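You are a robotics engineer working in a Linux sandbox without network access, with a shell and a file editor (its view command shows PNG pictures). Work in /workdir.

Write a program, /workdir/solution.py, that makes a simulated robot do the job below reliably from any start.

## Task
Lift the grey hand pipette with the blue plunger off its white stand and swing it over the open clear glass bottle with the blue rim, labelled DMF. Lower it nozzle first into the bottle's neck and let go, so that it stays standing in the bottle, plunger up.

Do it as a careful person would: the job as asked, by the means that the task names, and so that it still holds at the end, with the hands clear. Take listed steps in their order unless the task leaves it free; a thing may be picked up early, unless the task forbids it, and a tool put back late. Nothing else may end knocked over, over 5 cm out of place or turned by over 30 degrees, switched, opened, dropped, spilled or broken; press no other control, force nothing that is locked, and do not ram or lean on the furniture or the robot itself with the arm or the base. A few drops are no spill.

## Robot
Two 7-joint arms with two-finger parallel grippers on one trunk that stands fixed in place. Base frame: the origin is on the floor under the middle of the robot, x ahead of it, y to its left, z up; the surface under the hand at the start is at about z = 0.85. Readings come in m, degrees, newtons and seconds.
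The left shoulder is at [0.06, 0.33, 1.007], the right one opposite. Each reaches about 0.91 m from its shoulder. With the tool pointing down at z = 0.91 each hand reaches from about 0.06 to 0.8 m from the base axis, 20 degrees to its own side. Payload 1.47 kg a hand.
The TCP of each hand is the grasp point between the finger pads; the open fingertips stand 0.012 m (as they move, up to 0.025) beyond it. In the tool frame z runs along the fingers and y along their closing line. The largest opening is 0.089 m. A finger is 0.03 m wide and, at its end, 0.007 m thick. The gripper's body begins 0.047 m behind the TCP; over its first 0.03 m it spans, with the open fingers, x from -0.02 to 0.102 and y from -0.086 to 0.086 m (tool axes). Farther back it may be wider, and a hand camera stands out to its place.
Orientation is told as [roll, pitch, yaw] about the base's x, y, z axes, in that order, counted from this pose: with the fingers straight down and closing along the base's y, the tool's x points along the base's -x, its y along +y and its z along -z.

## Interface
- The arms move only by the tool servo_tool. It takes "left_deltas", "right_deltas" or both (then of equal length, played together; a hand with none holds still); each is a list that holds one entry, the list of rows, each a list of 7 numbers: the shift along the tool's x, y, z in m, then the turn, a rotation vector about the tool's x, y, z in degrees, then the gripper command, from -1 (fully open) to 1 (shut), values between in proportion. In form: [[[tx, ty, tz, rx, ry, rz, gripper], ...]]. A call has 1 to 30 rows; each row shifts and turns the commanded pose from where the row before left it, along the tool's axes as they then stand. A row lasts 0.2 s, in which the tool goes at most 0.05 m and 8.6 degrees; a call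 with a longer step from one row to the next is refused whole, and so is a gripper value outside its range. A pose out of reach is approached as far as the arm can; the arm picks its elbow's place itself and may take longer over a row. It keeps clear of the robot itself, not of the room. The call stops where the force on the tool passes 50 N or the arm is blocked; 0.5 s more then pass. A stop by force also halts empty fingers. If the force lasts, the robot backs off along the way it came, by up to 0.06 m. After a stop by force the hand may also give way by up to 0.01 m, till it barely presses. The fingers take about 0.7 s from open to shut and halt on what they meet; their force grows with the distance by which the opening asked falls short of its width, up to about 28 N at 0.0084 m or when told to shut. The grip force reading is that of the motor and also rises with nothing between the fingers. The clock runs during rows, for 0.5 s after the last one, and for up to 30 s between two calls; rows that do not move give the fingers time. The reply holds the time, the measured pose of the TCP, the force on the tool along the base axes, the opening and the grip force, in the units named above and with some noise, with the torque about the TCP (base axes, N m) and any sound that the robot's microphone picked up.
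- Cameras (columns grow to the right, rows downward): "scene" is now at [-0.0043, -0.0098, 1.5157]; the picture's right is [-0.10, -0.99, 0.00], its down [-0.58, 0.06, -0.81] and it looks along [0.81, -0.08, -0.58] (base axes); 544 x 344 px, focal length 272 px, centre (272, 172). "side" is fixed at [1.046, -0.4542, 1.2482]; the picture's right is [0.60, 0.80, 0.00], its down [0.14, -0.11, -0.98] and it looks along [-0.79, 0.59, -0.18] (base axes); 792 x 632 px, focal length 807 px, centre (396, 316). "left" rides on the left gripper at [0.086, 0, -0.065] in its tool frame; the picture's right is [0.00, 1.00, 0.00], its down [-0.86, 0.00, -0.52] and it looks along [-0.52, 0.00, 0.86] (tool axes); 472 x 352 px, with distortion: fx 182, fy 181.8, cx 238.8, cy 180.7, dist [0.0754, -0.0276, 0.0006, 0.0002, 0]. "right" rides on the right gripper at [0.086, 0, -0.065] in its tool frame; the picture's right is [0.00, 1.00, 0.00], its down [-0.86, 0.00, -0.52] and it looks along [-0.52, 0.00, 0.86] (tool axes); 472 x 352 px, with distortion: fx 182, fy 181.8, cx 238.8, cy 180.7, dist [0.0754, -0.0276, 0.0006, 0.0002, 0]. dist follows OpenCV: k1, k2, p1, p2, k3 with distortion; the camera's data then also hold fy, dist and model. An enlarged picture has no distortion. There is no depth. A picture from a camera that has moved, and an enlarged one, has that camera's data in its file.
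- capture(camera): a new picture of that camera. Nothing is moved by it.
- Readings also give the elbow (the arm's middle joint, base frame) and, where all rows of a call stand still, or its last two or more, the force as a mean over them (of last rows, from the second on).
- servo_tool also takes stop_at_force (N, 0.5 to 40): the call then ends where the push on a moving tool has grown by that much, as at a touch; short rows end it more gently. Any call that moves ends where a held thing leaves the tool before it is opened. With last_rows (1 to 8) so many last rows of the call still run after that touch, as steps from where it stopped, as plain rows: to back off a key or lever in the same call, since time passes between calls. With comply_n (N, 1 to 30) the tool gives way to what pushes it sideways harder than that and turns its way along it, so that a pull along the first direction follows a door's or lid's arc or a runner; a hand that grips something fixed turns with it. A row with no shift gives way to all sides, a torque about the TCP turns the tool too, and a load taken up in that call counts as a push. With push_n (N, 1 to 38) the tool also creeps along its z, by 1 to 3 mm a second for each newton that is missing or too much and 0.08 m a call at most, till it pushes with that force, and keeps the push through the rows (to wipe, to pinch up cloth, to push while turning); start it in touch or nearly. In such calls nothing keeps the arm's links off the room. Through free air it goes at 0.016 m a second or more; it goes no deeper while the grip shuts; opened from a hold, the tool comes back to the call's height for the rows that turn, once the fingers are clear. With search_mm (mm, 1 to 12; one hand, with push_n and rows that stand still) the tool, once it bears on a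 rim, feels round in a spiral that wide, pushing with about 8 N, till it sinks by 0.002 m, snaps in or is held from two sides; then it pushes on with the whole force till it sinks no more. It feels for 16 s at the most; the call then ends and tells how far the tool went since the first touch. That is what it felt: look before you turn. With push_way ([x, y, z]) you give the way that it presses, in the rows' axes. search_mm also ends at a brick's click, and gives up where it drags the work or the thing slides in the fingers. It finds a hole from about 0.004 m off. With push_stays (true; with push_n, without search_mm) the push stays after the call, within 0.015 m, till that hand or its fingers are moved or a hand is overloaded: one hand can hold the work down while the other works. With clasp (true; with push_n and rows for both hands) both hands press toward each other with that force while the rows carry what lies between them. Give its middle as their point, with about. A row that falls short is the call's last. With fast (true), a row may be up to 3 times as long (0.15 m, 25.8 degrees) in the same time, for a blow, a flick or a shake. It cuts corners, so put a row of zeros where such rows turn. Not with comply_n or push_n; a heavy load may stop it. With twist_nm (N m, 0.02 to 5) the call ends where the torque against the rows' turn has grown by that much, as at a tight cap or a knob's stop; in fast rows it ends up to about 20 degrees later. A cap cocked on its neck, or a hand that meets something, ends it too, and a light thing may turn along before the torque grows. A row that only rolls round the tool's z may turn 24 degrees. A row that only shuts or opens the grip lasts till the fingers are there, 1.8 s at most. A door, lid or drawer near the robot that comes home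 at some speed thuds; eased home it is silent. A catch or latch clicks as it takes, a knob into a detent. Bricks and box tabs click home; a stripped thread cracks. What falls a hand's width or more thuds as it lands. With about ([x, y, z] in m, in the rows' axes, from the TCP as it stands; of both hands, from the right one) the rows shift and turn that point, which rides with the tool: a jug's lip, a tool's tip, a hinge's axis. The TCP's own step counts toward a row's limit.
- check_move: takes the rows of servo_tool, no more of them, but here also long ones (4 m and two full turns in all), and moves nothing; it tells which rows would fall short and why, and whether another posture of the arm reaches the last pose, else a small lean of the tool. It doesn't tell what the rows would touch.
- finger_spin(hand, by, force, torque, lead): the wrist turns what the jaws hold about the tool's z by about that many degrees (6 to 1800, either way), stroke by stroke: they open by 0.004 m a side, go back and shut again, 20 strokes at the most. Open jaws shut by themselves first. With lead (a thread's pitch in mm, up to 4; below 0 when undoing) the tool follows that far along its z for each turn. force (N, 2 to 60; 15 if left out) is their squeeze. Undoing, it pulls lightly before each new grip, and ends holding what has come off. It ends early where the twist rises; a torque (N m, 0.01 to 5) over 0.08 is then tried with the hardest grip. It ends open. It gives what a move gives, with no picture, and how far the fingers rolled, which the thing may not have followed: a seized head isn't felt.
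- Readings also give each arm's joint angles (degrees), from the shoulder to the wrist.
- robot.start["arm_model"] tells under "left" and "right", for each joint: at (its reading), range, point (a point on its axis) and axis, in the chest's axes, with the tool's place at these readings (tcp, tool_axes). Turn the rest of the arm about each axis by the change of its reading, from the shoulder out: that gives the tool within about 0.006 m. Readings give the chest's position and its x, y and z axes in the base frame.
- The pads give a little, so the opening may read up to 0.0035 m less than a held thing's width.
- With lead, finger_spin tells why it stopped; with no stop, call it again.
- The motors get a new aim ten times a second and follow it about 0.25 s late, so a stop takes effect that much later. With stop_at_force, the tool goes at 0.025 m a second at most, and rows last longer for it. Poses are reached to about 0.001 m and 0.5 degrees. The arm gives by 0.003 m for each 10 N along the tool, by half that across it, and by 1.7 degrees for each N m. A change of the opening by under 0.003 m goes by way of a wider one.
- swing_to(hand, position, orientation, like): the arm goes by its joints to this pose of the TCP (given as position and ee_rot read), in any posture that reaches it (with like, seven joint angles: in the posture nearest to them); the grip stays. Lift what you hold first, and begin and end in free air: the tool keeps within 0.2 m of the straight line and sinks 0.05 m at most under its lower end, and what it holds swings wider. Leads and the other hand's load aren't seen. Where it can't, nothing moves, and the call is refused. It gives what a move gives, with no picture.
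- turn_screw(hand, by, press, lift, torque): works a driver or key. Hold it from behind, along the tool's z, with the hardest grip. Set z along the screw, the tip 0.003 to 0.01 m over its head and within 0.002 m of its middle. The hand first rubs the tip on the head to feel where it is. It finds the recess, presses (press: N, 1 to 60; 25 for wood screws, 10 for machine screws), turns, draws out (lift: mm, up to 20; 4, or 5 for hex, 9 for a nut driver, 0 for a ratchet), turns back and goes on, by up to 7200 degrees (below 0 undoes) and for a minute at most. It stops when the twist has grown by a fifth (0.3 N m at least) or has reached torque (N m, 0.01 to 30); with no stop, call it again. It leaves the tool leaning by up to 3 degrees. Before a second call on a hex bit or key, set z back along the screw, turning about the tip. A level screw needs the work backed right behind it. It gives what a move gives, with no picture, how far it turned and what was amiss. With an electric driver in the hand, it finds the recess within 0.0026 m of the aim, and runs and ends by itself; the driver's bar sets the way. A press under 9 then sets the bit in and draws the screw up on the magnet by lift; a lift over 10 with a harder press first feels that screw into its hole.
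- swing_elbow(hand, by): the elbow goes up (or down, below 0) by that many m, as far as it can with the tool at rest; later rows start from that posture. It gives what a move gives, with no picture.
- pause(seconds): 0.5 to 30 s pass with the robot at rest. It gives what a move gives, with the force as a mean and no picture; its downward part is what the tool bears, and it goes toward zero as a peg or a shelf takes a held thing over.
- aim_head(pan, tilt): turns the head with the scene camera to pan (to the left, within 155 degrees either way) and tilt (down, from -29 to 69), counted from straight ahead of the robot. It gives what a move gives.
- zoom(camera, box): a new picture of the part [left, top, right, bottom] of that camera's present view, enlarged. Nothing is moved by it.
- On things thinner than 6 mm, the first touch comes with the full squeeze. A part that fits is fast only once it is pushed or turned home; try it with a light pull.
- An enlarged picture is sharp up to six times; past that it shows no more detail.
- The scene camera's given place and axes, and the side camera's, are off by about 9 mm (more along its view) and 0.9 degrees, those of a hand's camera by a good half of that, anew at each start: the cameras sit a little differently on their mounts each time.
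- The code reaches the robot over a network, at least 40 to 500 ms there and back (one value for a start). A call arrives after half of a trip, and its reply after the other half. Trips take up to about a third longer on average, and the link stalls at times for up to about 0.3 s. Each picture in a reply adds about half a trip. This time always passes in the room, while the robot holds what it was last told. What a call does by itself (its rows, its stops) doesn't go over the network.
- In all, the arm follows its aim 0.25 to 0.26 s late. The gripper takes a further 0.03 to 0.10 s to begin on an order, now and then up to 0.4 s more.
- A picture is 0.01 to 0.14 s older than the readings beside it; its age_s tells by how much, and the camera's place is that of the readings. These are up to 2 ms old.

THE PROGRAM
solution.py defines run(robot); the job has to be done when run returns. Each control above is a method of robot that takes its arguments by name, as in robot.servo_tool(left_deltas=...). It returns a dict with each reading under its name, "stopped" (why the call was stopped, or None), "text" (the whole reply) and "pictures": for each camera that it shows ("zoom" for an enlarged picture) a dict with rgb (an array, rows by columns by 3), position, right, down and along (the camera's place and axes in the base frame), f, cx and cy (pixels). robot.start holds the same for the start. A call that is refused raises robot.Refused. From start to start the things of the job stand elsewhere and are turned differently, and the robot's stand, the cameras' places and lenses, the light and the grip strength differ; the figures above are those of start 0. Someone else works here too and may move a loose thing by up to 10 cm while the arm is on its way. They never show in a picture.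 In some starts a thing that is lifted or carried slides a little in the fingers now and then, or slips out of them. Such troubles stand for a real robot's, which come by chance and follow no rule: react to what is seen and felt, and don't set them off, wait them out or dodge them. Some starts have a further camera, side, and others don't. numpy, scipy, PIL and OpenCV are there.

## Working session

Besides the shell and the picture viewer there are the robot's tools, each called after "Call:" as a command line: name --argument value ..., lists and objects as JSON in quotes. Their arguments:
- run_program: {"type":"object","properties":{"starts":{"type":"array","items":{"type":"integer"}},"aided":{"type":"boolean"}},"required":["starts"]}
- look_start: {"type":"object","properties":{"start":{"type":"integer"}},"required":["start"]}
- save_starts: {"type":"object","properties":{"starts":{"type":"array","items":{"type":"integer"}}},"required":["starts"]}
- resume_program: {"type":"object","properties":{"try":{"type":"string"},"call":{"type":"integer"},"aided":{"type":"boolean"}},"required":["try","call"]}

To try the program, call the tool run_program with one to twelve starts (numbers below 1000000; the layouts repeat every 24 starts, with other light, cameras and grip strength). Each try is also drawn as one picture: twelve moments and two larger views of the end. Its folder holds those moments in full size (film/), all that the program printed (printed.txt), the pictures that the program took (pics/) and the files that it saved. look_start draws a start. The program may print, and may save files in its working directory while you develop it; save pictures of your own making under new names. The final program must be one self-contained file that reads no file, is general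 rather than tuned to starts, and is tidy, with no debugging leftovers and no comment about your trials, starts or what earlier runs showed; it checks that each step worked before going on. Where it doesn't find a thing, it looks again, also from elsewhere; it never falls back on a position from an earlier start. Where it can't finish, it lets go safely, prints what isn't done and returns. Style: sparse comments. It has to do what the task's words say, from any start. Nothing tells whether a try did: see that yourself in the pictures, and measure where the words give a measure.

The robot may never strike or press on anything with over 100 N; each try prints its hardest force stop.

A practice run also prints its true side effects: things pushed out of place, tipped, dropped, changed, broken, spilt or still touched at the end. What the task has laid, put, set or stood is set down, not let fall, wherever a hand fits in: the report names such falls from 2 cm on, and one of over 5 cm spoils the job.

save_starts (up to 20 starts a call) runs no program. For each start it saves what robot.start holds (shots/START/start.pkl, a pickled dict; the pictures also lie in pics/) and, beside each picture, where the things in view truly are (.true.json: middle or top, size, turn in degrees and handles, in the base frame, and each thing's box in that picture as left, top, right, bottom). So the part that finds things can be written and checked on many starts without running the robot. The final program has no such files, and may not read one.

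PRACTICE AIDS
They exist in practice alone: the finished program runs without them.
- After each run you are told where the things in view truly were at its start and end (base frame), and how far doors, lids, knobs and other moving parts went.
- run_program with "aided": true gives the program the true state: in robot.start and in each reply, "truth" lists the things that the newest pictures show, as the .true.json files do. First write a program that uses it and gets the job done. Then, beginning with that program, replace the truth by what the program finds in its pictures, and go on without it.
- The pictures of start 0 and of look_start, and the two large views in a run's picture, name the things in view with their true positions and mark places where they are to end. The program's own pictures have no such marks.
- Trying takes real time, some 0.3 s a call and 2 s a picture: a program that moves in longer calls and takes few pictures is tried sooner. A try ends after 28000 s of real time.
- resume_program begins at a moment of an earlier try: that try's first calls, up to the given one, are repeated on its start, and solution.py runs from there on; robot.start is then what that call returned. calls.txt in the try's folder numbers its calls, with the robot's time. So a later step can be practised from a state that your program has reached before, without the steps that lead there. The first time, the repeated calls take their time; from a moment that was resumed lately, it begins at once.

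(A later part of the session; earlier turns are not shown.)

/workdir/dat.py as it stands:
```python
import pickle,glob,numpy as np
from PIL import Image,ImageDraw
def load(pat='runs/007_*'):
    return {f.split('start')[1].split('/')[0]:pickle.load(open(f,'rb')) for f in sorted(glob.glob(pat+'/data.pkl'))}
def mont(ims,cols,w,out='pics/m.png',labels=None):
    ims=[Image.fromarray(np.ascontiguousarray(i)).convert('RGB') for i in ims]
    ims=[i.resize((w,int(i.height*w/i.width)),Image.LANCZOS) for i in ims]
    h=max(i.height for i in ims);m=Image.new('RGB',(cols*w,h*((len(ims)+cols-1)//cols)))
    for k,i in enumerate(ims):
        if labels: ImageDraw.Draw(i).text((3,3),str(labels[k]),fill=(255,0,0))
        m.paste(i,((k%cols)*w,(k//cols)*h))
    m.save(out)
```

View /workdir/pics/m.png

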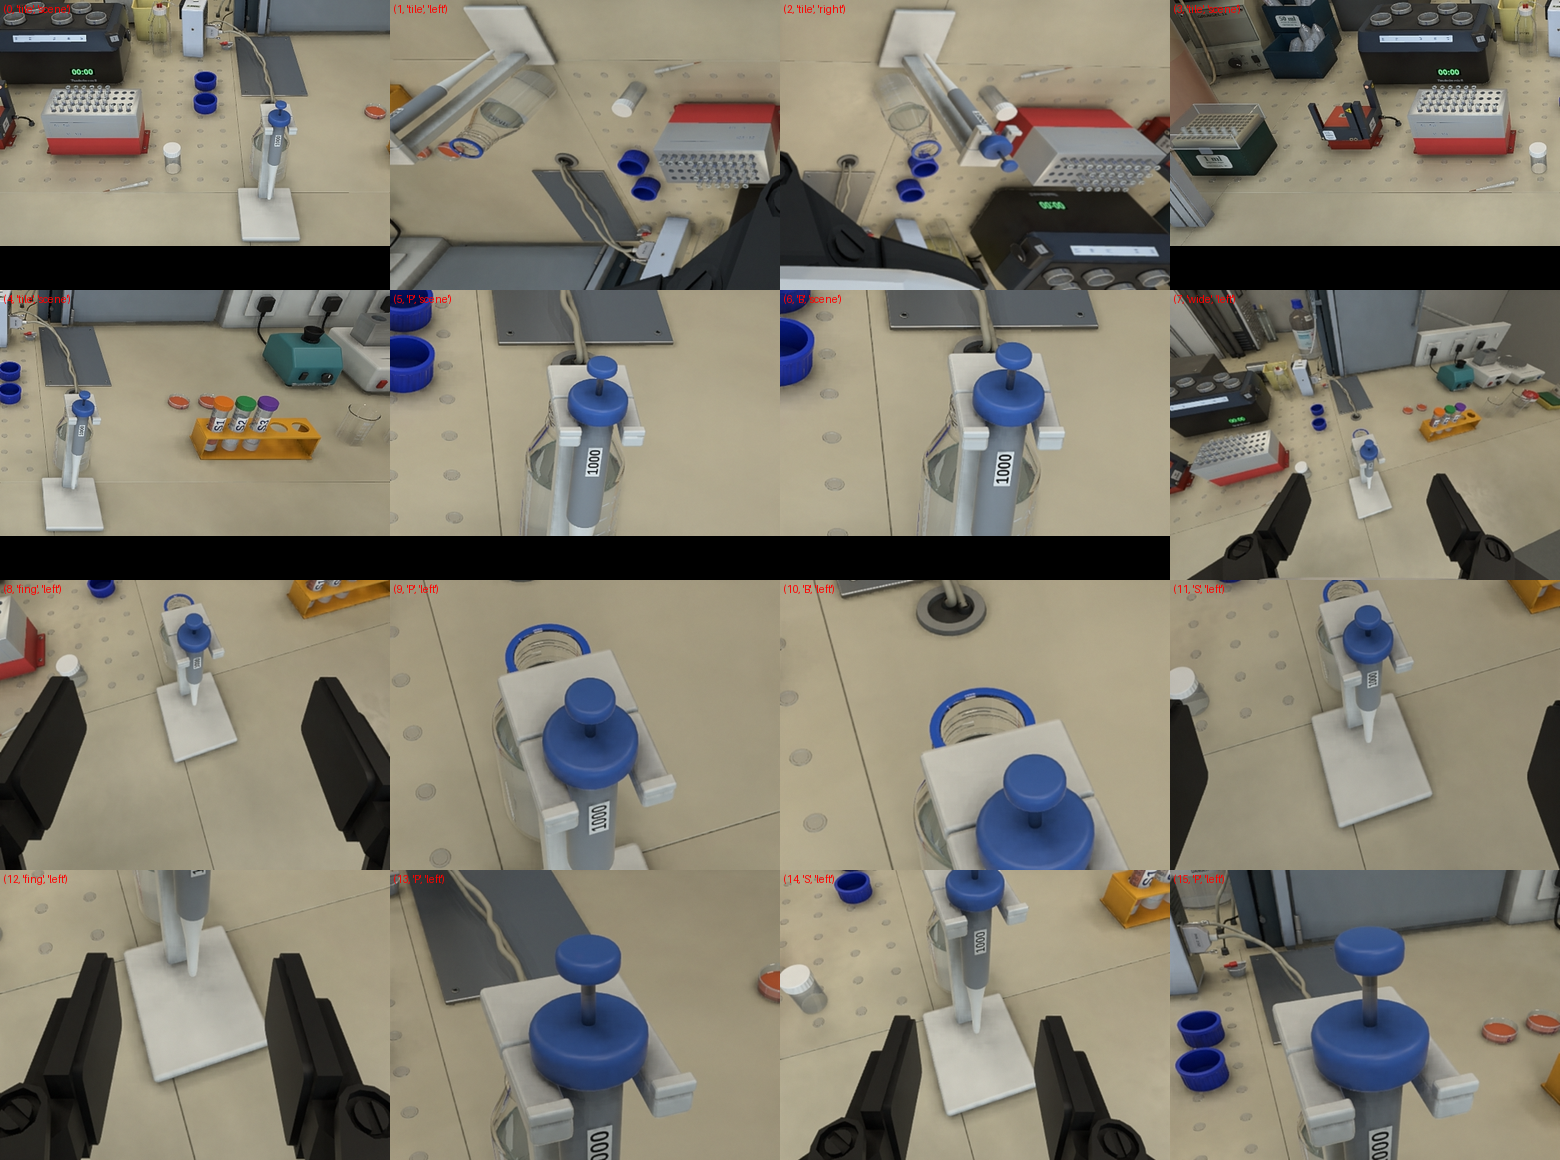

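```bash
cd /workdir; python3 -c "
from dat import *
D=load();ims=[];L=[]
for s,d in D.items():
    for i in (0,6):
        a=d[i]['pic']['rgb'];f=a.astype(float)
        if i==0: a=a[40:260,130:478];f=f[40:260,130:478]
        b=(f[...,2]-np.maximum(f[...,0],f[...,1]))/(f[...,2]+20)
        m=np.zeros_like(a);m[b>.15]=(90,90,90);m[b>.25]=(255,255,255);m[b>.5]=(255,200,0);m[b>.62]=(255,0,0)
        if i==0: ims+=[a,m];L+=[s,'']
        else: ims+=[m];L+=['']
mont(ims,6,265,labels=L)
"
```

```text
(no output)
```

View /workdir/pics/m.png

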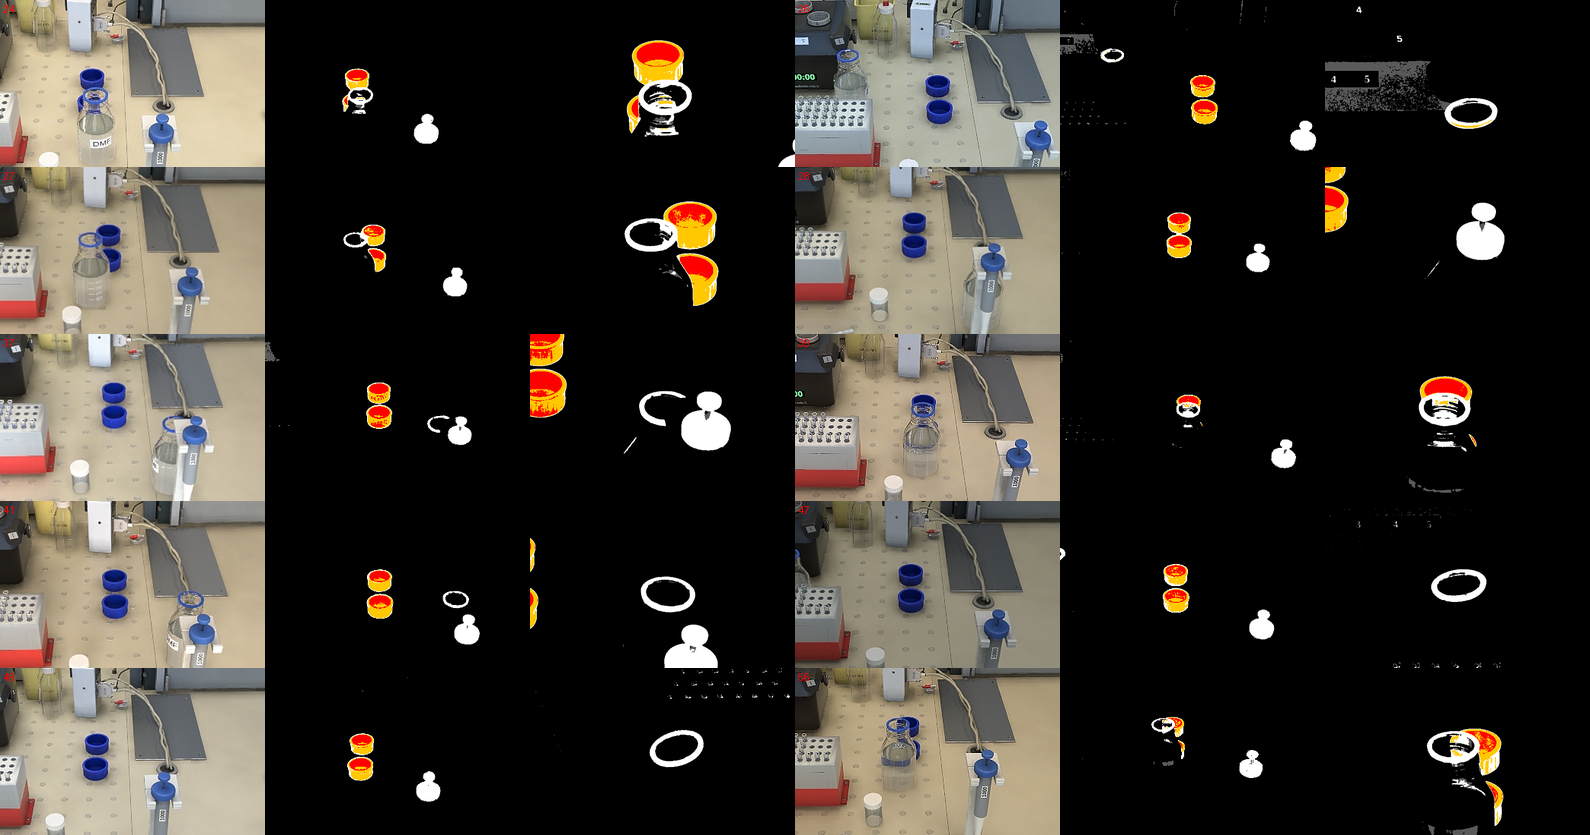

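```bash
cd /workdir; cat > cs.py <<'E'
from dat import *
import cv2
D=load()
for s,d in D.items():
    out=[]
    for i in (0,1,2,9,10):
        f=d[i]['pic']['rgb'].astype(float);b=(f[...,2]-np.maximum(f[...,0],f[...,1]))/(f[...,2]+20)
        h=(f[...,1]-f[...,0])/np.maximum(f[...,2]-f[...,0],1)
        n,l,st,c=cv2.connectedComponentsWithStats((b>.22).astype(np.uint8))
        out.append(' '.join('%.2f/%.2f'%(np.median(b[l==k]),np.median(h[l==k])) for k in range(1,n) if st[k,4]>120))
    print(s,' | '.join(out))
E
python3 cs.py
```

```text
24 0.52/0.14 0.34/0.33 | 0.58/0.12 0.35/0.25 0.57/0.12 | 0.34/0.33 0.32/0.33 0.55/0.10 0.32/0.22 0.55/0.11 | 0.35/0.33 | 0.58/0.13 0.40/0.23 0.37/0.07
26 0.39/0.27 0.59/0.14 0.59/0.14 0.40/0.32 | 0.59/0.15 0.58/0.14 0.38/0.28 | 0.38/0.33 0.37/0.34 0.58/0.15 0.56/0.15 0.38/0.29 | 0.39/0.33 | 0.44/0.28
27 0.54/0.14 0.57/0.13 0.34/0.33 | 0.56/0.12 0.56/0.12 0.36/0.25 | 0.33/0.32 0.32/0.33 0.56/0.11 0.55/0.11 0.34/0.24 | 0.35/0.32 | 0.57/0.12 0.40/0.25 0.58/0.13
28 0.60/0.13 0.36/0.32 | 0.37/0.24 0.59/0.12 0.57/0.12 | 0.32/0.31 0.49/0.11 0.30/0.31 0.56/0.10 | 0.44/0.30 0.34/0.33 | 0.45/0.30 0.34/0.33
37 0.61/0.14 0.62/0.15 0.36/0.21 0.36/0.32 | 0.42/0.26 0.62/0.14 0.62/0.14 | 0.35/0.33 0.49/0.16 0.34/0.34 0.61/0.14 | 0.46/0.29 0.37/0.32 | 0.58/0.12 0.47/0.29 0.37/0.32
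39 0.47/0.14 0.36/0.30 | 0.55/0.11 0.55/0.10 0.36/0.26 | 0.33/0.30 0.32/0.30 0.55/0.10 0.54/0.10 0.33/0.20 | 0.35/0.32 | 0.52/0.14 0.58/0.13
41 0.59/0.14 0.36/0.24 0.59/0.14 0.34/0.33 | 0.58/0.14 0.36/0.23 0.57/0.14 | 0.34/0.33 0.33/0.33 0.54/0.13 | 0.44/0.29 0.34/0.33 | 0.44/0.29
47 0.36/0.25 0.56/0.11 0.56/0.12 0.36/0.32 | 0.57/0.11 0.56/0.11 0.37/0.22 | 0.36/0.32 0.36/0.33 0.55/0.13 0.55/0.13 0.39/0.26 | 0.36/0.31 | 0.43/0.27
49 0.57/0.12 0.58/0.13 0.37/0.32 0.37/0.24 | 0.42/0.23 0.58/0.12 0.58/0.11 | 0.36/0.31 0.35/0.31 0.56/0.12 0.55/0.12 | 0.37/0.30 | 0.48/0.28
56 0.47/0.13 0.32/0.33 | 0.53/0.12 0.54/0.11 0.34/0.28 | 0.31/0.32 0.53/0.11 0.30/0.33 0.52/0.11 0.32/0.23 | 0.33/0.34 | 0.51/0.15 0.57/0.14
```

```bash
cd /workdir; cat > vis.py <<'E'
import cv2
import numpy as np
from scipy.ndimage import gaussian_filter1d, map_coordinates
from scipy.optimize import least_squares
from scipy.spatial.transform import Rotation

UP = np.array([0.0, 0.0, 1.0])


def unit(v):
    return v / np.linalg.norm(v, axis=-1, keepdims=True)


def turn(rotvec):
    return Rotation.from_rotvec(rotvec).as_matrix()


def circle(radius, z, n=72):
    a = np.linspace(0, 2 * np.pi, n, endpoint=False)
    return np.c_[radius * np.cos(a), radius * np.sin(a), np.full(n, z)]


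def disc(radius, low, high, fillet):
    rings = []
    for a in np.radians([0, 22, 45, 68, 90]):
        r, dz = radius - fillet * (1 - np.cos(a)), fillet * (1 - np.sin(a))
        rings += [circle(r, low + dz), circle(r, high - dz)]
    return np.vstack(rings)


def fingertip(width):
    """How far the fingertips stand beyond the TCP at this opening."""
    return np.sqrt(0.055 ** 2 - (width / 2 - 0.009) ** 2) - 0.030


class View:
    """An undistorted picture with the pose of its camera."""

    def __init__(self, picture, position, axes):
        self.rgb = picture["rgb"].astype(np.float32)
        self.f = picture["f"]
        self.centre = np.array([picture["cx"], picture["cy"]]) - 0.5
        self.position, self.axes = position, axes
        r, g, b = np.moveaxis(cv2.GaussianBlur(self.rgb, (0, 0), 0.7), 2, 0)
        self.light = (r + g + b) / 3
        self.chroma = b - (r + g) / 2
        strength = (b - np.maximum(r, g)) / (b + 20)
        # The loose screw caps are a deeper, redder blue than collar and rim.
        self.blue = ((strength > 0.2) & (g - r > 0.18 * (b - r))).astype(np.uint8)

    def project(self, points):
        d = (points - self.position) @ self.axes
        return self.centre + self.f * d[..., :2] / d[..., 2:]

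    def on_level(self, pixel, z):
        ray = self.axes @ np.r_[(pixel - self.centre) / self.f, 1.0]
        return self.position + ray * (z - self.position[2]) / min(ray[2], -1e-3)

    def edges(self, image, pixels, normals, reach, step):
        """Where the image drops most along each normal, and whether it drops by `step`."""
        t = np.arange(-reach - 3, reach + 3.01, 0.5)
        at = pixels[:, None] + t[None, :, None] * normals[:, None]
        values = map_coordinates(image, [at[..., 1], at[..., 0]], order=1, cval=np.nan)
        drop = -np.nan_to_num(gaussian_filter1d(values, 1.5, axis=1, order=1))
        k = 6 + drop[:, 6:-6].argmax(axis=1)
        i = np.arange(len(k))
        a, b, c = drop[i, k - 1], drop[i, k], drop[i, k + 1]
        shift = t[k] + np.clip(0.25 * (a - c) / np.minimum(a - 2 * b + c, -1e-6), -0.5, 0.5)
        return pixels + shift[:, None] * normals, values[i, k - 6] - values[i, k + 6] > step


class Shape:
    """A blue thing made of convex parts, with a round hole or without."""

    def __init__(self, parts, hole=None):
        self.parts, self.hole = parts, hole

    def template(self, view, place, axes):
        polygons = [cv2.convexHull(view.project(place + p @ axes.T).astype(np.float32))[:, 0]
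                    for p in self.parts]
        low, high = np.vstack(polygons).min(axis=0), np.vstack(polygons).max(axis=0)
        band = max(2, int(0.14 * (high - low).max()))
        corner = np.floor(low) - band - 1
        inside = np.zeros(tuple((high - corner + band + 2).astype(int))[::-1], np.uint8)
        for p in polygons:
            cv2.fillPoly(inside, [np.round((p - corner) * 16).astype(np.int32)], 1, shift=4)
        around = cv2.dilate(inside, np.ones((2 * band + 1,) * 2, np.uint8))
        if self.hole is not None:
            p = view.project(place + self.hole @ axes.T)
            cv2.fillPoly(inside, [np.round((p - corner) * 16).astype(np.int32)], 0, shift=4)
        around = around - inside
        weights = inside / max(inside.sum(), 1) - 1.5 * around / around.sum()
        return weights.astype(np.float32), corner

    def search(self, view, z, axes=np.eye(3)):
        """Places at height z where the picture shows this shape, with scores up to 1."""
        count, _, stats, middles = cv2.connectedComponentsWithStats(view.blue)
        found = []
        for (x, y, w, h, area), middle in zip(stats[1:], middles[1:]):
            place = view.on_level(middle, z)
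            depth = (place - view.position) @ view.axes[:, 2]
            if not 0.04 < depth < 1.5 or area < 6e-5 * (view.f / depth) ** 2:
                continue
            weights, corner = self.template(view, place, axes)
            pad = max(weights.shape)
            window = np.pad(view.blue, pad)[y:y + h + 2 * pad, x:x + w + 2 * pad]
            match = cv2.matchTemplate(window.astype(np.float32), weights, cv2.TM_CCORR)
            _, score, _, best = cv2.minMaxLoc(match)
            shift = np.array(best) + [x - pad, y - pad] - corner
            found.append((score, view.on_level(view.project(place) + shift, z)))
        return sorted(found, key=lambda f: -f[0])

    def outline(self, view, place, axes):
        normals = circle(1, 0, 40)[:, :2]
        points = [p[(view.project(place + p @ axes.T) @ normals.T).argmax(axis=0)]
                  for p in self.parts]
        outward = [normals] * len(points)
        if self.hole is not None:
            uv = view.project(place + self.hole @ axes.T)
            points.append(self.hole[(uv @ normals.T).argmax(axis=0)])
            outward.append(-normals)
        return np.vstack(points), np.vstack(outward)

    def fit(self, view, place, axes=np.eye(3), sink=0.02, lean=1e-5):
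        """Fits the outline to the picture. Height and lean give way by about `sink` and `lean`.

        Returns the place, the axes and the share of the outline that was met."""
        spread = np.array([0.02, 0.02, sink, lean, lean])
        x = np.zeros(5)

        def pose(x):
            return place + x[:3], axes @ turn([x[3], x[4], 0])

        def misfit(x, points, seen, normals):
            p, a = pose(x)
            return ((view.project(p + points @ a.T) - seen) * normals).sum(axis=1)

        scale = view.f / np.linalg.norm(place - view.position)
        for reach in (0.003, 0.002, 0.001, 0.0006):
            p, a = pose(x)
            points, normals = self.outline(view, p, a)
            seen, ok = view.edges(view.chroma, view.project(p + points @ a.T), normals,
                                  max(2.0, reach * scale), 22)
            if ok.sum() < 12:
                return place, axes, 0.0
            data = points[ok], seen[ok], normals[ok]
            x = least_squares(lambda x: np.r_[misfit(x, *data), x / spread], x,
                              loss="soft_l1", f_scale=0.6, x_scale=spread).x
        met = (np.abs(misfit(x, *data)) < max(1.0, 0.0004 * scale)).sum() / len(points)
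        return *pose(x), met


HEAD = Shape([disc(0.017, 0.0, 0.012, 0.0025), disc(0.0086, 0.0275, 0.034, 0.002)])
RIM = Shape([disc(0.0225, -0.0034, 0.0, 0.0003)], hole=circle(0.0177, 0.0))


def finger_lines(width):
    """Points on the pads' visible edges in the tool frame, with their tangents."""
    tip, rows = fingertip(width), []
    for y in (-width / 2, width / 2):
        rows += [[x, y, tip, np.sign(y), 0, 0] for x in np.linspace(-0.009, 0.009, 8)]
        rows += [[-0.015, y, tip - d, 0, 0, np.sign(y)] for d in np.linspace(0.006, 0.026, 8)]
        rows += [[0.0142, y + np.sign(y) * d, tip - 0.0013, 0, 1, 0] for d in (0.001, 0.0018, 0.0026)]
    rows = np.array(rows)
    return rows[:, :3], rows[:, 3:]


def fit_mount(shots, position, axes):
    """The hand camera's true place on the tool, from pictures of the fingers.

    `shots` pairs each picture with its opening. Also returns the share of edges met."""
    spread = np.r_[[0.005] * 3, [np.radians(0.5)] * 3]
    views = [(View(picture, position, axes), *finger_lines(width)) for picture, width in shots]

    def misfit(x, data):
        out = []
        for view, points, seen, normals in data:
            view.position, view.axes = position + x[:3], turn(x[3:]) @ axes
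            out.append(((view.project(points) - seen) * normals).sum(axis=1))
        return np.concatenate(out)

    x = np.zeros(6)
    for reach in (0.016, 0.008, 0.003, 0.001):
        data = []
        for view, points, tangents in views:
            view.position, view.axes = position + x[:3], turn(x[3:]) @ axes
            uv = view.project(points)
            along = unit(view.project(points + 1e-4 * tangents) - uv)
            normals = np.c_[along[:, 1], -along[:, 0]]
            seen, ok = view.edges(-np.log(view.light + 20), uv, normals, reach * view.f / 0.12, 0.3)
            data.append((view, points[ok], seen[ok], normals[ok]))
        x = least_squares(lambda x: np.r_[misfit(x, data), x / spread], x,
                          loss="soft_l1", f_scale=0.7, x_scale=spread).x
    met = (np.abs(misfit(x, data)) < 1.5).sum() / sum(len(v[1]) for v in views)
    fit_mount.res = misfit(x, data); fit_mount.x = x
    return position + x[:3], turn(x[3:]) @ axes, met
E
cat > tv.py <<'E'
from dat import *
from vis import *
np.set_printoptions(precision=1,suppress=True,linewidth=220)
D=load()
def given(x):
    p=x['pic'];return p['position'],np.c_[p['right'],p['down'],p['along']]
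RES=[]
for s,d in D.items():
    p,R=d[8]['pose'];gp,ga=given(d[8]);m0=R.T@(gp-p),R.T@ga
    mp,ma,met=fit_mount([(d[i]['pic'],d[i]['w']) for i in (8,12)],*m0)
    if len(fit_mount.res)==76: RES.append(fit_mount.res)
    o=f"{s} met {met:.2f} nom {(m0[0]-[.086,0,-.065])*1e3} dx {fit_mount.x[:3]*1e3} {np.degrees(fit_mount.x[3:])}"
    for i in (9,13,15,10):
        x=d[i];p,R=x['pose'];v=View(x['pic'],p+R@mp,R@ma)
        S,T=(RIM,x['B']*[1,1,0]+[0,0,.993]) if i==10 else (HEAD,x['P']*[1,1,0]+[0,0,1.065])
        c=S.search(v,T[2])
        if not c: o+=' none';continue
        q,_,met=S.fit(v,c[0][1],sink=.001 if i==10 else .02);o+=f" | {c[0][0]:.2f} {(q-T)*1e3} {met:.2f}"
    print(o)
print(np.mean(RES,0).reshape(4,-1)); print(np.std(RES,0).mean())
for s,d in D.items():
    o=s
    for i in range(7):
        x=d[i];v=View(x['pic'],*given(x));o+=' |'
        for S,T in((HEAD,x['P']*[1,1,0]+[0,0,1.065]),(RIM,x['B']*[1,1,0]+[0,0,.993])):
            c=S.search(v,T[2]);g=[k for k in c if np.linalg.norm(k[1]-T)<.045];b=[k for k in c if np.linalg.norm(k[1]-T)>=.045]
            o+=' %s/%s'%('%2d(%2d)'%(g[0][0]*99,np.linalg.norm(g[0][1]-T)*1e3) if g else '  --  ','%2d'%(b[0][0]*99) if b else '--')
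    print(o)
E
python3 tv.py
```

```text
24 met 0.91 nom [ 0.3 -0.3  0.4] dx [-2.7  1.6  1.8] [ 0.1  0.1 -0.4] | 0.93 [ 2.7 -0.9 -7.4] 0.69 | 0.90 [ 3.8 -1.5 -4.5] 0.69 | 0.91 [ 3.1 -1.2 -3.5] 0.64 | 0.73 [ 3.  1. -7.] 0.62
26 met 0.84 nom [ 0.4 -0.4  0.4] dx [-2.1  1.5  8. ] [-0.3 -0.4  0.3] | 0.96 [ 3.6 -1.2 -5.9] 0.70 | 0.96 [ 3.8 -1.2 -2.5] 0.82 | 0.97 [ 2.  -0.7 -1.8] 0.81 | 0.88 [ 3.3  1.6 -2.5] 0.70
27 met 0.93 nom [-0.5  0.   0.3] dx [ 9.4 -3.2 -1.5] [-0.3  0.1  0.1] | 0.95 [ 4.2 -0.7 -5.7] 0.70 | 0.92 [ 3.5 -1.1 -3.9] 0.82 | 0.94 [ 2.3 -1.2 -2.6] 0.81 | 0.80 [ 4.3  1.7 -3. ] 0.64
28 met 0.92 nom [ 0.4 -0.3  0.1] dx [-0.4  0.4  1.5] [ 0.2 -0.2 -0.1] | 0.94 [ 3.5 -1.2 -7. ] 0.70 | 0.91 [ 4.1 -0.6 -3.8] 0.80 | 0.93 [ 2.8 -1.3 -3.1] 0.70 | 0.32 [ 0.9 -0.3 -3.1] 0.56
37 met 0.86 nom [-0.   1.1  1.1] dx [-8.1 -5.3  4.4] [ 0.1  0.  -0.3] | 0.97 [ 3.8  0.4 -4.9] 0.70 | 0.95 [ 3.  -1.  -2.8] 0.81 | 0.97 [ 2.3 -1.  -2.1] 0.78 | 0.76 [ 2.8  1.7 -2.2] 0.76
39 met 0.87 nom [0.3 0.3 0.1] dx [-0.9 -5.4  2.9] [ 0.4 -0.1 -0. ] | 0.94 [ 2.9 -1.2 -6.5] 0.69 | 0.92 [ 3.4 -1.  -3.7] 0.80 | 0.93 [ 2.3 -0.8 -2.8] 0.76 | 0.74 [ 3.4  1.1 -5.8] 0.70
41 met 0.92 nom [-0.3 -0.8  0.5] dx [ 1.3  1.6 -5.9] [-0.3  0.   0. ] | 0.94 [ 3.2 -1.  -6.5] 0.70 | 0.88 [ 3.8 -1.2 -4.7] 0.72 | 0.89 [ 3.1 -1.3 -3.7] 0.69 | 0.73 [ 4.4 -0.1 -6.6] 0.66
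47 met 0.91 nom [ 0.3 -0.  -0. ] dx [0.4 2.5 1.4] [-0.2 -0.  -0.1] | 0.94 [ 4.1 -1.4 -6.2] 0.68 | 0.93 [ 3.3 -1.  -3.5] 0.80 | 0.95 [ 2.  -1.  -2.5] 0.79 | 0.90 [ 3.8  1.  -0.8] 0.68
49 met 0.89 nom [0.4 0.7 0.6] dx [0.1 2.6 5.4] [ 0.1  0.1 -0.3] | 0.95 [ 4.4 -1.1 -6. ] 0.68 | 0.94 [ 3.3 -0.8 -3. ] 0.85 | 0.96 [ 2.1 -1.  -2.3] 0.81 | 0.59 [ 3.6  3.4 -3.8] 0.24
56 met 0.92 nom [0.2 0.1 0.5] dx [-4.   0.1  0.3] [-0.  -0.1 -0.1] | 0.93 [ 4.  -1.  -6.5] 0.69 | 0.91 [ 3.8 -1.2 -3.7] 0.79 | 0.94 [ 3.  -1.  -2.3] 0.71 | 0.76 [ 4.6  1.7 -4.4] 0.62
[[ 0.6  0.6  0.6  0.5  0.5  0.5  0.4  0.4 -0.4 -0.4 -0.5 -0.5 -0.5 -0.6 -0.6 -0.6 -0.9 -1.4 -1.5]
 [ 0.6  0.5  0.6  0.5  0.5  0.5  0.5  0.5 -0.4 -0.4 -0.4 -0.4 -0.4 -0.4 -0.4 -0.4 -1.  -1.4 -1.5]
 [ 0.3  0.2 -0.1  0.1  0.1  0.1  0.   0.1 -0.3 -0.4 -0.4 -0.4 -0.4 -0.5 -0.5 -0.5  3.8 -2.  -2. ]
 [ 0.1  0.1  0.1  0.1  0.1  0.1  0.1  0.1 -0.5 -0.5 -0.5 -0.5 -0.5 -0.5 -0.5 -0.5  3.8 -2.  -2. ]]
0.31017178964847386
24 | 86(13)/29 63(12)/ 7 |   --  /27 75(12)/-- | 92(12)/-- 63(18)/18 |   --  /30 62(13)/-- | 85(13)/--   --  / 7 | 93(11)/25 77(12)/ 9 |  7(18)/25 79(12)/15
26 | 86(25)/31 58(41)/ 8 |   --  /30 72(16)/-- | 89( 5)/41 57( 2)/22 |   --  /30 58(41)/20 | 87(25)/--   --  / 7 | 91(25)/--   --  / 8 |   --  /29 64(43)/--
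27 | 85(21)/16 57(31)/ 8 |   --  /31 80(19)/-- | 86(13)/30 74(15)/23 |   --  /16 61(31)/-- | 85(21)/--   --  / 8 | 94(21)/--   --  / 9 |   --  /22 88(30)/--
28 | 88(25)/--   --  / 7 |   --  /15 44( 5)/-- | 79(16)/-- 17(13)/19 |   --  /--   --  /-- | 87(24)/--   --  / 9 | 90(25)/-- 16(27)/-- | 90(26)/-- 19(28)/--
37 | 93(10)/ 6 28(15)/14 |   --  /23 75(13)/-- | 92( 9)/25 68(12)/17 |   --  /22   --  /16 | 93(10)/-- 31(15)/-- | 92(10)/-- 43(15)/-- | 91(10)/-- 43(15)/--
39 | 85(16)/26 66(22)/ 7 |   --  /27 80( 6)/-- | 85( 7)/16 45( 5)/25 |   --  /--   --  /-- | 85(16)/28 68(21)/ 8 | 90(15)/--   --  / 9 |   --  /25 82(21)/--
41 | 88(10)/22 68( 5)/22 |   --  /14 51( 8)/21 | 87( 6)/20 69(10)/24 |   --  /--   --  /-- | 88(10)/22 70( 7)/22 | 94( 9)/11 85( 7)/12 | 64( 8)/-- 86( 7)/--
47 | 87( 3)/32 73( 8)/ 8 |   --  /20 53( 6)/-- | 83(12)/36 69(18)/23 |   --  /30 71( 8)/-- | 87( 3)/--   --  / 7 | 93( 3)/--   --  /11 |   --  /26 90( 6)/--
49 | 86(12)/22 53(10)/ 7 |   --  /21 59(10)/-- | 83(22)/--   --  /24 |   --  /23 53(11)/-- | 88(13)/--   --  / 7 | 93(12)/--   --  /10 |   --  /24 68(11)/--
56 | 85(10)/23 61(15)/ 8 |   --  /28 74(10)/-- | 68(44)/62   --  /40 |   --  /17 42(12)/-- | 86( 8)/11 25(17)/ 8 | 93( 9)/--   --  /14 |   --  /24 85(14)/--
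```

```bash
cd /workdir && ls -la && cat kin.py && cat lib.py && cat e2.py
```

```text
total 92
drwxr-xr-x  6 agent agent 4096 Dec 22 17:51 .
drwxr-xr-x 22 root  root  4096 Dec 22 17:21 ..
-rw-r--r--  1 agent agent  482 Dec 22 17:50 cs.py
-rw-r--r--  1 agent agent  672 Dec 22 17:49 dat.py
-rw-r--r--  1 agent agent  771 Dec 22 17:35 e1.py
-rw-r--r--  1 agent agent 2173 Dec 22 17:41 e2.py
-rw-r--r--  1 agent agent 2187 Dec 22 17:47 e3.py
-rw-r--r--  1 agent agent  792 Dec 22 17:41 fitik.py
-rw-r--r--  1 agent agent 2204 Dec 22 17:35 kin.py
-rw-r--r--  1 agent agent 2705 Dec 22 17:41 lib.py
-rw-r--r--  1 agent agent 1326 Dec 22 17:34 meas.py
-rw-r--r--  1 agent agent  500 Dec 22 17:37 mont.py
drwxr-xr-x  2 agent agent 4096 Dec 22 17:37 pics
drwxr-xr-x 25 agent agent 4096 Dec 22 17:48 runs
drwxr-xr-x 26 agent agent 4096 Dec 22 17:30 shots
-rw-r--r--  1 agent agent 4892 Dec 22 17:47 solution.py
drwxr-xr-x  3 agent agent 4096 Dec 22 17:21 start0
-rw-r--r--  1 agent agent  671 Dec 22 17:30 summ.py
-rw-r--r--  1 agent agent 1417 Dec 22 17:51 tv.py
-rw-r--r--  1 agent agent 8950 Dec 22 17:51 vis.py
import numpy as np,pickle
from scipy.spatial.transform import Rotation as Rot
from scipy.optimize import least_squares
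R0=np.diag([-1.,1,-1])
def rod(a,t):
    K=np.array([[0,-a[2],a[1]],[a[2],0,-a[0]],[-a[1],a[0],0]])
    return np.eye(3)+np.sin(t)*K+(1-np.cos(t))*K@K
class Arm:
    def __init__(s,st,h):
        m=st['arm_model'][h];c=np.array(st['chest position'])
        s.at=np.radians(m['at']);s.rng=np.radians(m['range']);s.pt=np.array(m['point'])+c
        s.ax=np.array(m['axis']);s.ax/=np.linalg.norm(s.ax,axis=1)[:,None];s.tcp=np.array(m['tcp'])+c;s.R=np.array(m['tool_axes']).T
    def fk(s,q):
        R=np.eye(3);t=np.zeros(3);P=[];A=[]
        for i in range(7):
            P.append(R@s.pt[i]+t);A.append(R@s.ax[i])
            r=rod(s.ax[i],q[i]-s.at[i]);t=t+R@(s.pt[i]-r@s.pt[i]);R=R@r
        return R@s.tcp+t,R@s.R,np.array(P),np.array(A)
    def ik(s,p,R,q,n=60):
        q=q.copy()
        for _ in range(n):
            t,r,P,A=s.fk(q)
            e=np.r_[p-t,.3*Rot.from_matrix(R@r.T).as_rotvec()]
            if np.linalg.norm(e)<1e-4: return q,True
            J=np.vstack([np.cross(A,t-P).T,.3*A.T])
            d=J.T@np.linalg.solve(J@J.T+1e-4*np.eye(6),e)
            q=np.clip(q+d*min(1,.3/np.abs(d).max()),s.rng[:,0],s.rng[:,1])
        return q,False
def tool(yaw,tilt):
    y,t=np.radians([yaw,tilt])
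    z=np.array([np.cos(y)*np.cos(t),np.sin(y)*np.cos(t),-np.sin(t)]);x=np.array([np.cos(y)*np.sin(t),np.sin(y)*np.sin(t),np.cos(t)])
    return np.c_[x,np.cross(z,x),z]
if __name__=='__main__':
    st=pickle.load(open('shots/5/start.pkl','rb'))
    np.set_printoptions(precision=3,suppress=True,linewidth=200)
    rs=np.random.RandomState(0)
    for h,p,yaw in (('right',[.5,-.17,1.035],10),('right',[.40,-.185,1.07],10),('left',[.5,-.17,1.035],-25),('left',[.84,.05,1.15],-20)):
        a=Arm(st,h);print(h,p,yaw);L=[]
        for k in range(60):
            q,ok=a.ik(np.array(p),tool(yaw,20),rs.uniform(a.rng[:,0],a.rng[:,1])*.8)
            if ok:
                t,r,P,A=a.fk(q)
                if P[3][2]>1.05 and abs(q[0])<2.2 and abs(q[2])<2: L.append((P[3][1],np.degrees(q).round(),P[3],P[4]))
        for l in sorted(L,key=lambda l:l[0]): print('  ',*l[1:])
import numpy as np, time, pickle
from scipy.spatial.transform import Rotation as Rot
np.set_printoptions(precision=4,suppress=True,linewidth=200)
LOG=open('log.txt','w')
R0=np.diag([-1.,1,-1])
def rod(a,t):
    K=np.array([[0,-a[2],a[1]],[a[2],0,-a[0]],[-a[1],a[0],0]])
    return np.eye(3)+np.sin(t)*K+(1-np.cos(t))*K@K
def tool(yaw,tilt):
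    y,t=np.radians([yaw,tilt])
    z=np.array([np.cos(y)*np.cos(t),np.sin(y)*np.cos(t),-np.sin(t)]);x=np.array([np.cos(y)*np.sin(t),np.sin(y)*np.sin(t),np.cos(t)])
    return np.c_[x,np.cross(z,x),z]
def euler(R): return Rot.from_matrix(R@R0).as_euler('xyz',degrees=True).tolist()
class B:
    def __init__(s,robot):
        s.r=robot;s.st=dict(robot.start);s.g={'left':-1,'right':-1};s.log=[]
    def call(s,n,**k):
        r=getattr(s.r,n)(**k);s.st.update(r);return r
    def pose(s,h): return np.array(s.st[h+'_position']),Rot.from_euler('xyz',s.st[h+'_ee_rot'],degrees=True).as_matrix()@R0
    def show(s,h,tag):
        T={t['name']:t for t in s.st.get('truth',[])};p=T.get('hand pipette',{})
        P,R=s.pose(h);ih=(R.T@(np.array(p.get('centre',[0,0,0]))-P)*1000).round()
        print(tag,'ih',ih,'t',s.st['clock'],s.st[h+'_position'],s.st[h+'_ee_rot'],'q',s.st[h+'_joint angles'],'F',s.st[h+'_contact_force'],'w',s.st[h+'_grip_width'],s.st[h+'_finger_force'],s.st['stopped'],'| pip',p.get('centre'),p.get('tilt'),'bot',T.get('glass bottle',{}).get('centre'),T.get('pipette stand',{}).get('centre'),file=LOG,flush=True)
    def go(s,h,p,R,step=.03,turn=6,w=None,tag='',**k):
        if w is not None: s.g[h]=float(np.clip(1-2*w/.089,-1,1))
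        p0,r0=s.pose(h);p=np.array(p);rv=Rot.from_matrix(r0.T@R).as_rotvec()
        n=int(max(1,np.ceil(np.linalg.norm(p-p0)/step),np.ceil(np.degrees(np.linalg.norm(rv))/turn)))
        rows=[];r=r0
        for i in range(n):
            rows.append([*(r.T@(p-p0)/n),*np.degrees(rv/n),s.g[h]]);r=r@Rot.from_rotvec(rv/n).as_matrix()
        rows=np.array(rows).tolist()
        for i in range(0,n,30): o=s.call('servo_tool',**{h+'_deltas':[rows[i:i+30]]},**k)
        s.show(h,tag)
        return o
    def grip(s,h,w):
        s.g[h]=float(np.clip(1-2*w/.089,-1,1))
        s.call('servo_tool',**{h+'_deltas':[[[0]*6+[s.g[h]]]*3]});s.show(h,'grip')
    def look(s,c,P=None,half=None):
        if P is None: return s.call('capture',camera=c)['pictures'][c]
        p=s.call('capture',camera=c)['pictures'][c]
        d=np.array(P)-p['position']; z=d@p['along'];H,W=p['rgb'].shape[:2]
        u=p['cx']+p['f']*(d@p['right'])/z; v=p['cy']+p['f']*(d@p['down'])/z; r=p['f']*half/z
        return s.call('zoom',camera=c,box=[int(max(0,u-r*W/H)),int(max(0,v-r)),int(min(W,u+r*W/H)),int(min(H,v+r))])['pictures']['zoom']
def run(robot):
    b=B(robot);T={t['name']:t for t in robot.start['truth']}
    def tr(n):
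        for t in b.st.get('truth',[]): T[t['name']]=t
        return np.array(T[n]['centre'])
    h='left';TH=15
    b.go('right',[.28,-.45,1.28],R0,step=.05,tag='park')
    b.go('left',[.28,.45,1.28],R0,step=.05,tag='park')
    b.call('aim_head',pan=0,tilt=40);b.look('scene');b.show(h,'looked')
    P=tr('hand pipette')
    R=tool(-15,TH)
    b.call('swing_to',hand=h,position=[.42,.1,1.25],orientation=euler(tool(-15,30)),like=[55,0,10,130,75,-50,-50]);b.show(h,'swing')
    G=np.array([P[0],P[1],1.026])-R[:,2]*.012
    b.go(h,G-R[:,2]*.13+[0,0,.05],R,w=.05,tag='view');b.look(h);P=tr('hand pipette')
    G=np.array([P[0],P[1],1.026])-R[:,2]*.012
    b.go(h,G-[.065,-.017,0],R,tag='pre');b.look(h);P=tr('hand pipette')
    G=np.array([P[0],P[1],1.026])-R[:,2]*.012
    b.go(h,G,R,step=.01,tag='in')
    b.grip(h,0)
    b.look(h)
    b.go(h,G+[-.003,0,.006],R,tag='lift')
    b.go(h,G+[-.06,0,.006],R,step=.01,tag='out');b.look(h)
    b.go(h,G+[-.06,0,.205],R,tag='up');b.look(h)
    Bo=tr('glass bottle')
    def plan(Bo):
        y0=np.degrees(np.arctan2(Bo[1]-.33,Bo[0]-.06));S=P[:2]+[.0115,0]
        for y in np.arange(y0,-80,-2):
            d=np.array([np.cos(np.radians(y)),np.sin(np.radians(y))]);n=np.array([d[1],-d[0]])
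            if min(np.linalg.norm(Bo[:2]-d*s+n*o-S)-r for s,o,r in ((0,0,.035),(.06,0,.075),(.1,0,.07),(.15,0,.06),(.2,.03,.06),(.26,.076,.065)))>.042+.025: break
        R=tool(y,TH);pass
        return np.array([Bo[0],Bo[1],0])-R[:,2]*.012,R
    G,R=plan(Bo)
    b.go(h,G+[0,0,1.23]-R[:,2]*[.08,.08,0],R,tag='near');b.look(h);b.look('scene')
    Bo=tr('glass bottle');G,R=plan(Bo)
    b.go(h,G+[0,0,1.15],R,tag='over');b.look(h);b.look('scene')
    Bo=tr('glass bottle');G,R=plan(Bo)
    b.go(h,G+[0,0,1.15],R,tag='over2')
    b.go(h,G+[0,0,1.08],R,step=.015,tag='half',stop_at_force=5);b.look(h)
    b.go(h,G+[0,0,1.014],R,step=.01,tag='down',stop_at_force=4);b.look(h)
    b.grip(h,.05);b.look(h)
    b.go(h,b.pose(h)[0]-R[:,2]*.08,R,step=.015,tag='back');b.look(h)
    b.go(h,b.pose(h)[0]+[0,0,.1],R,tag='up');b.look('scene');b.show(h,'end')
```

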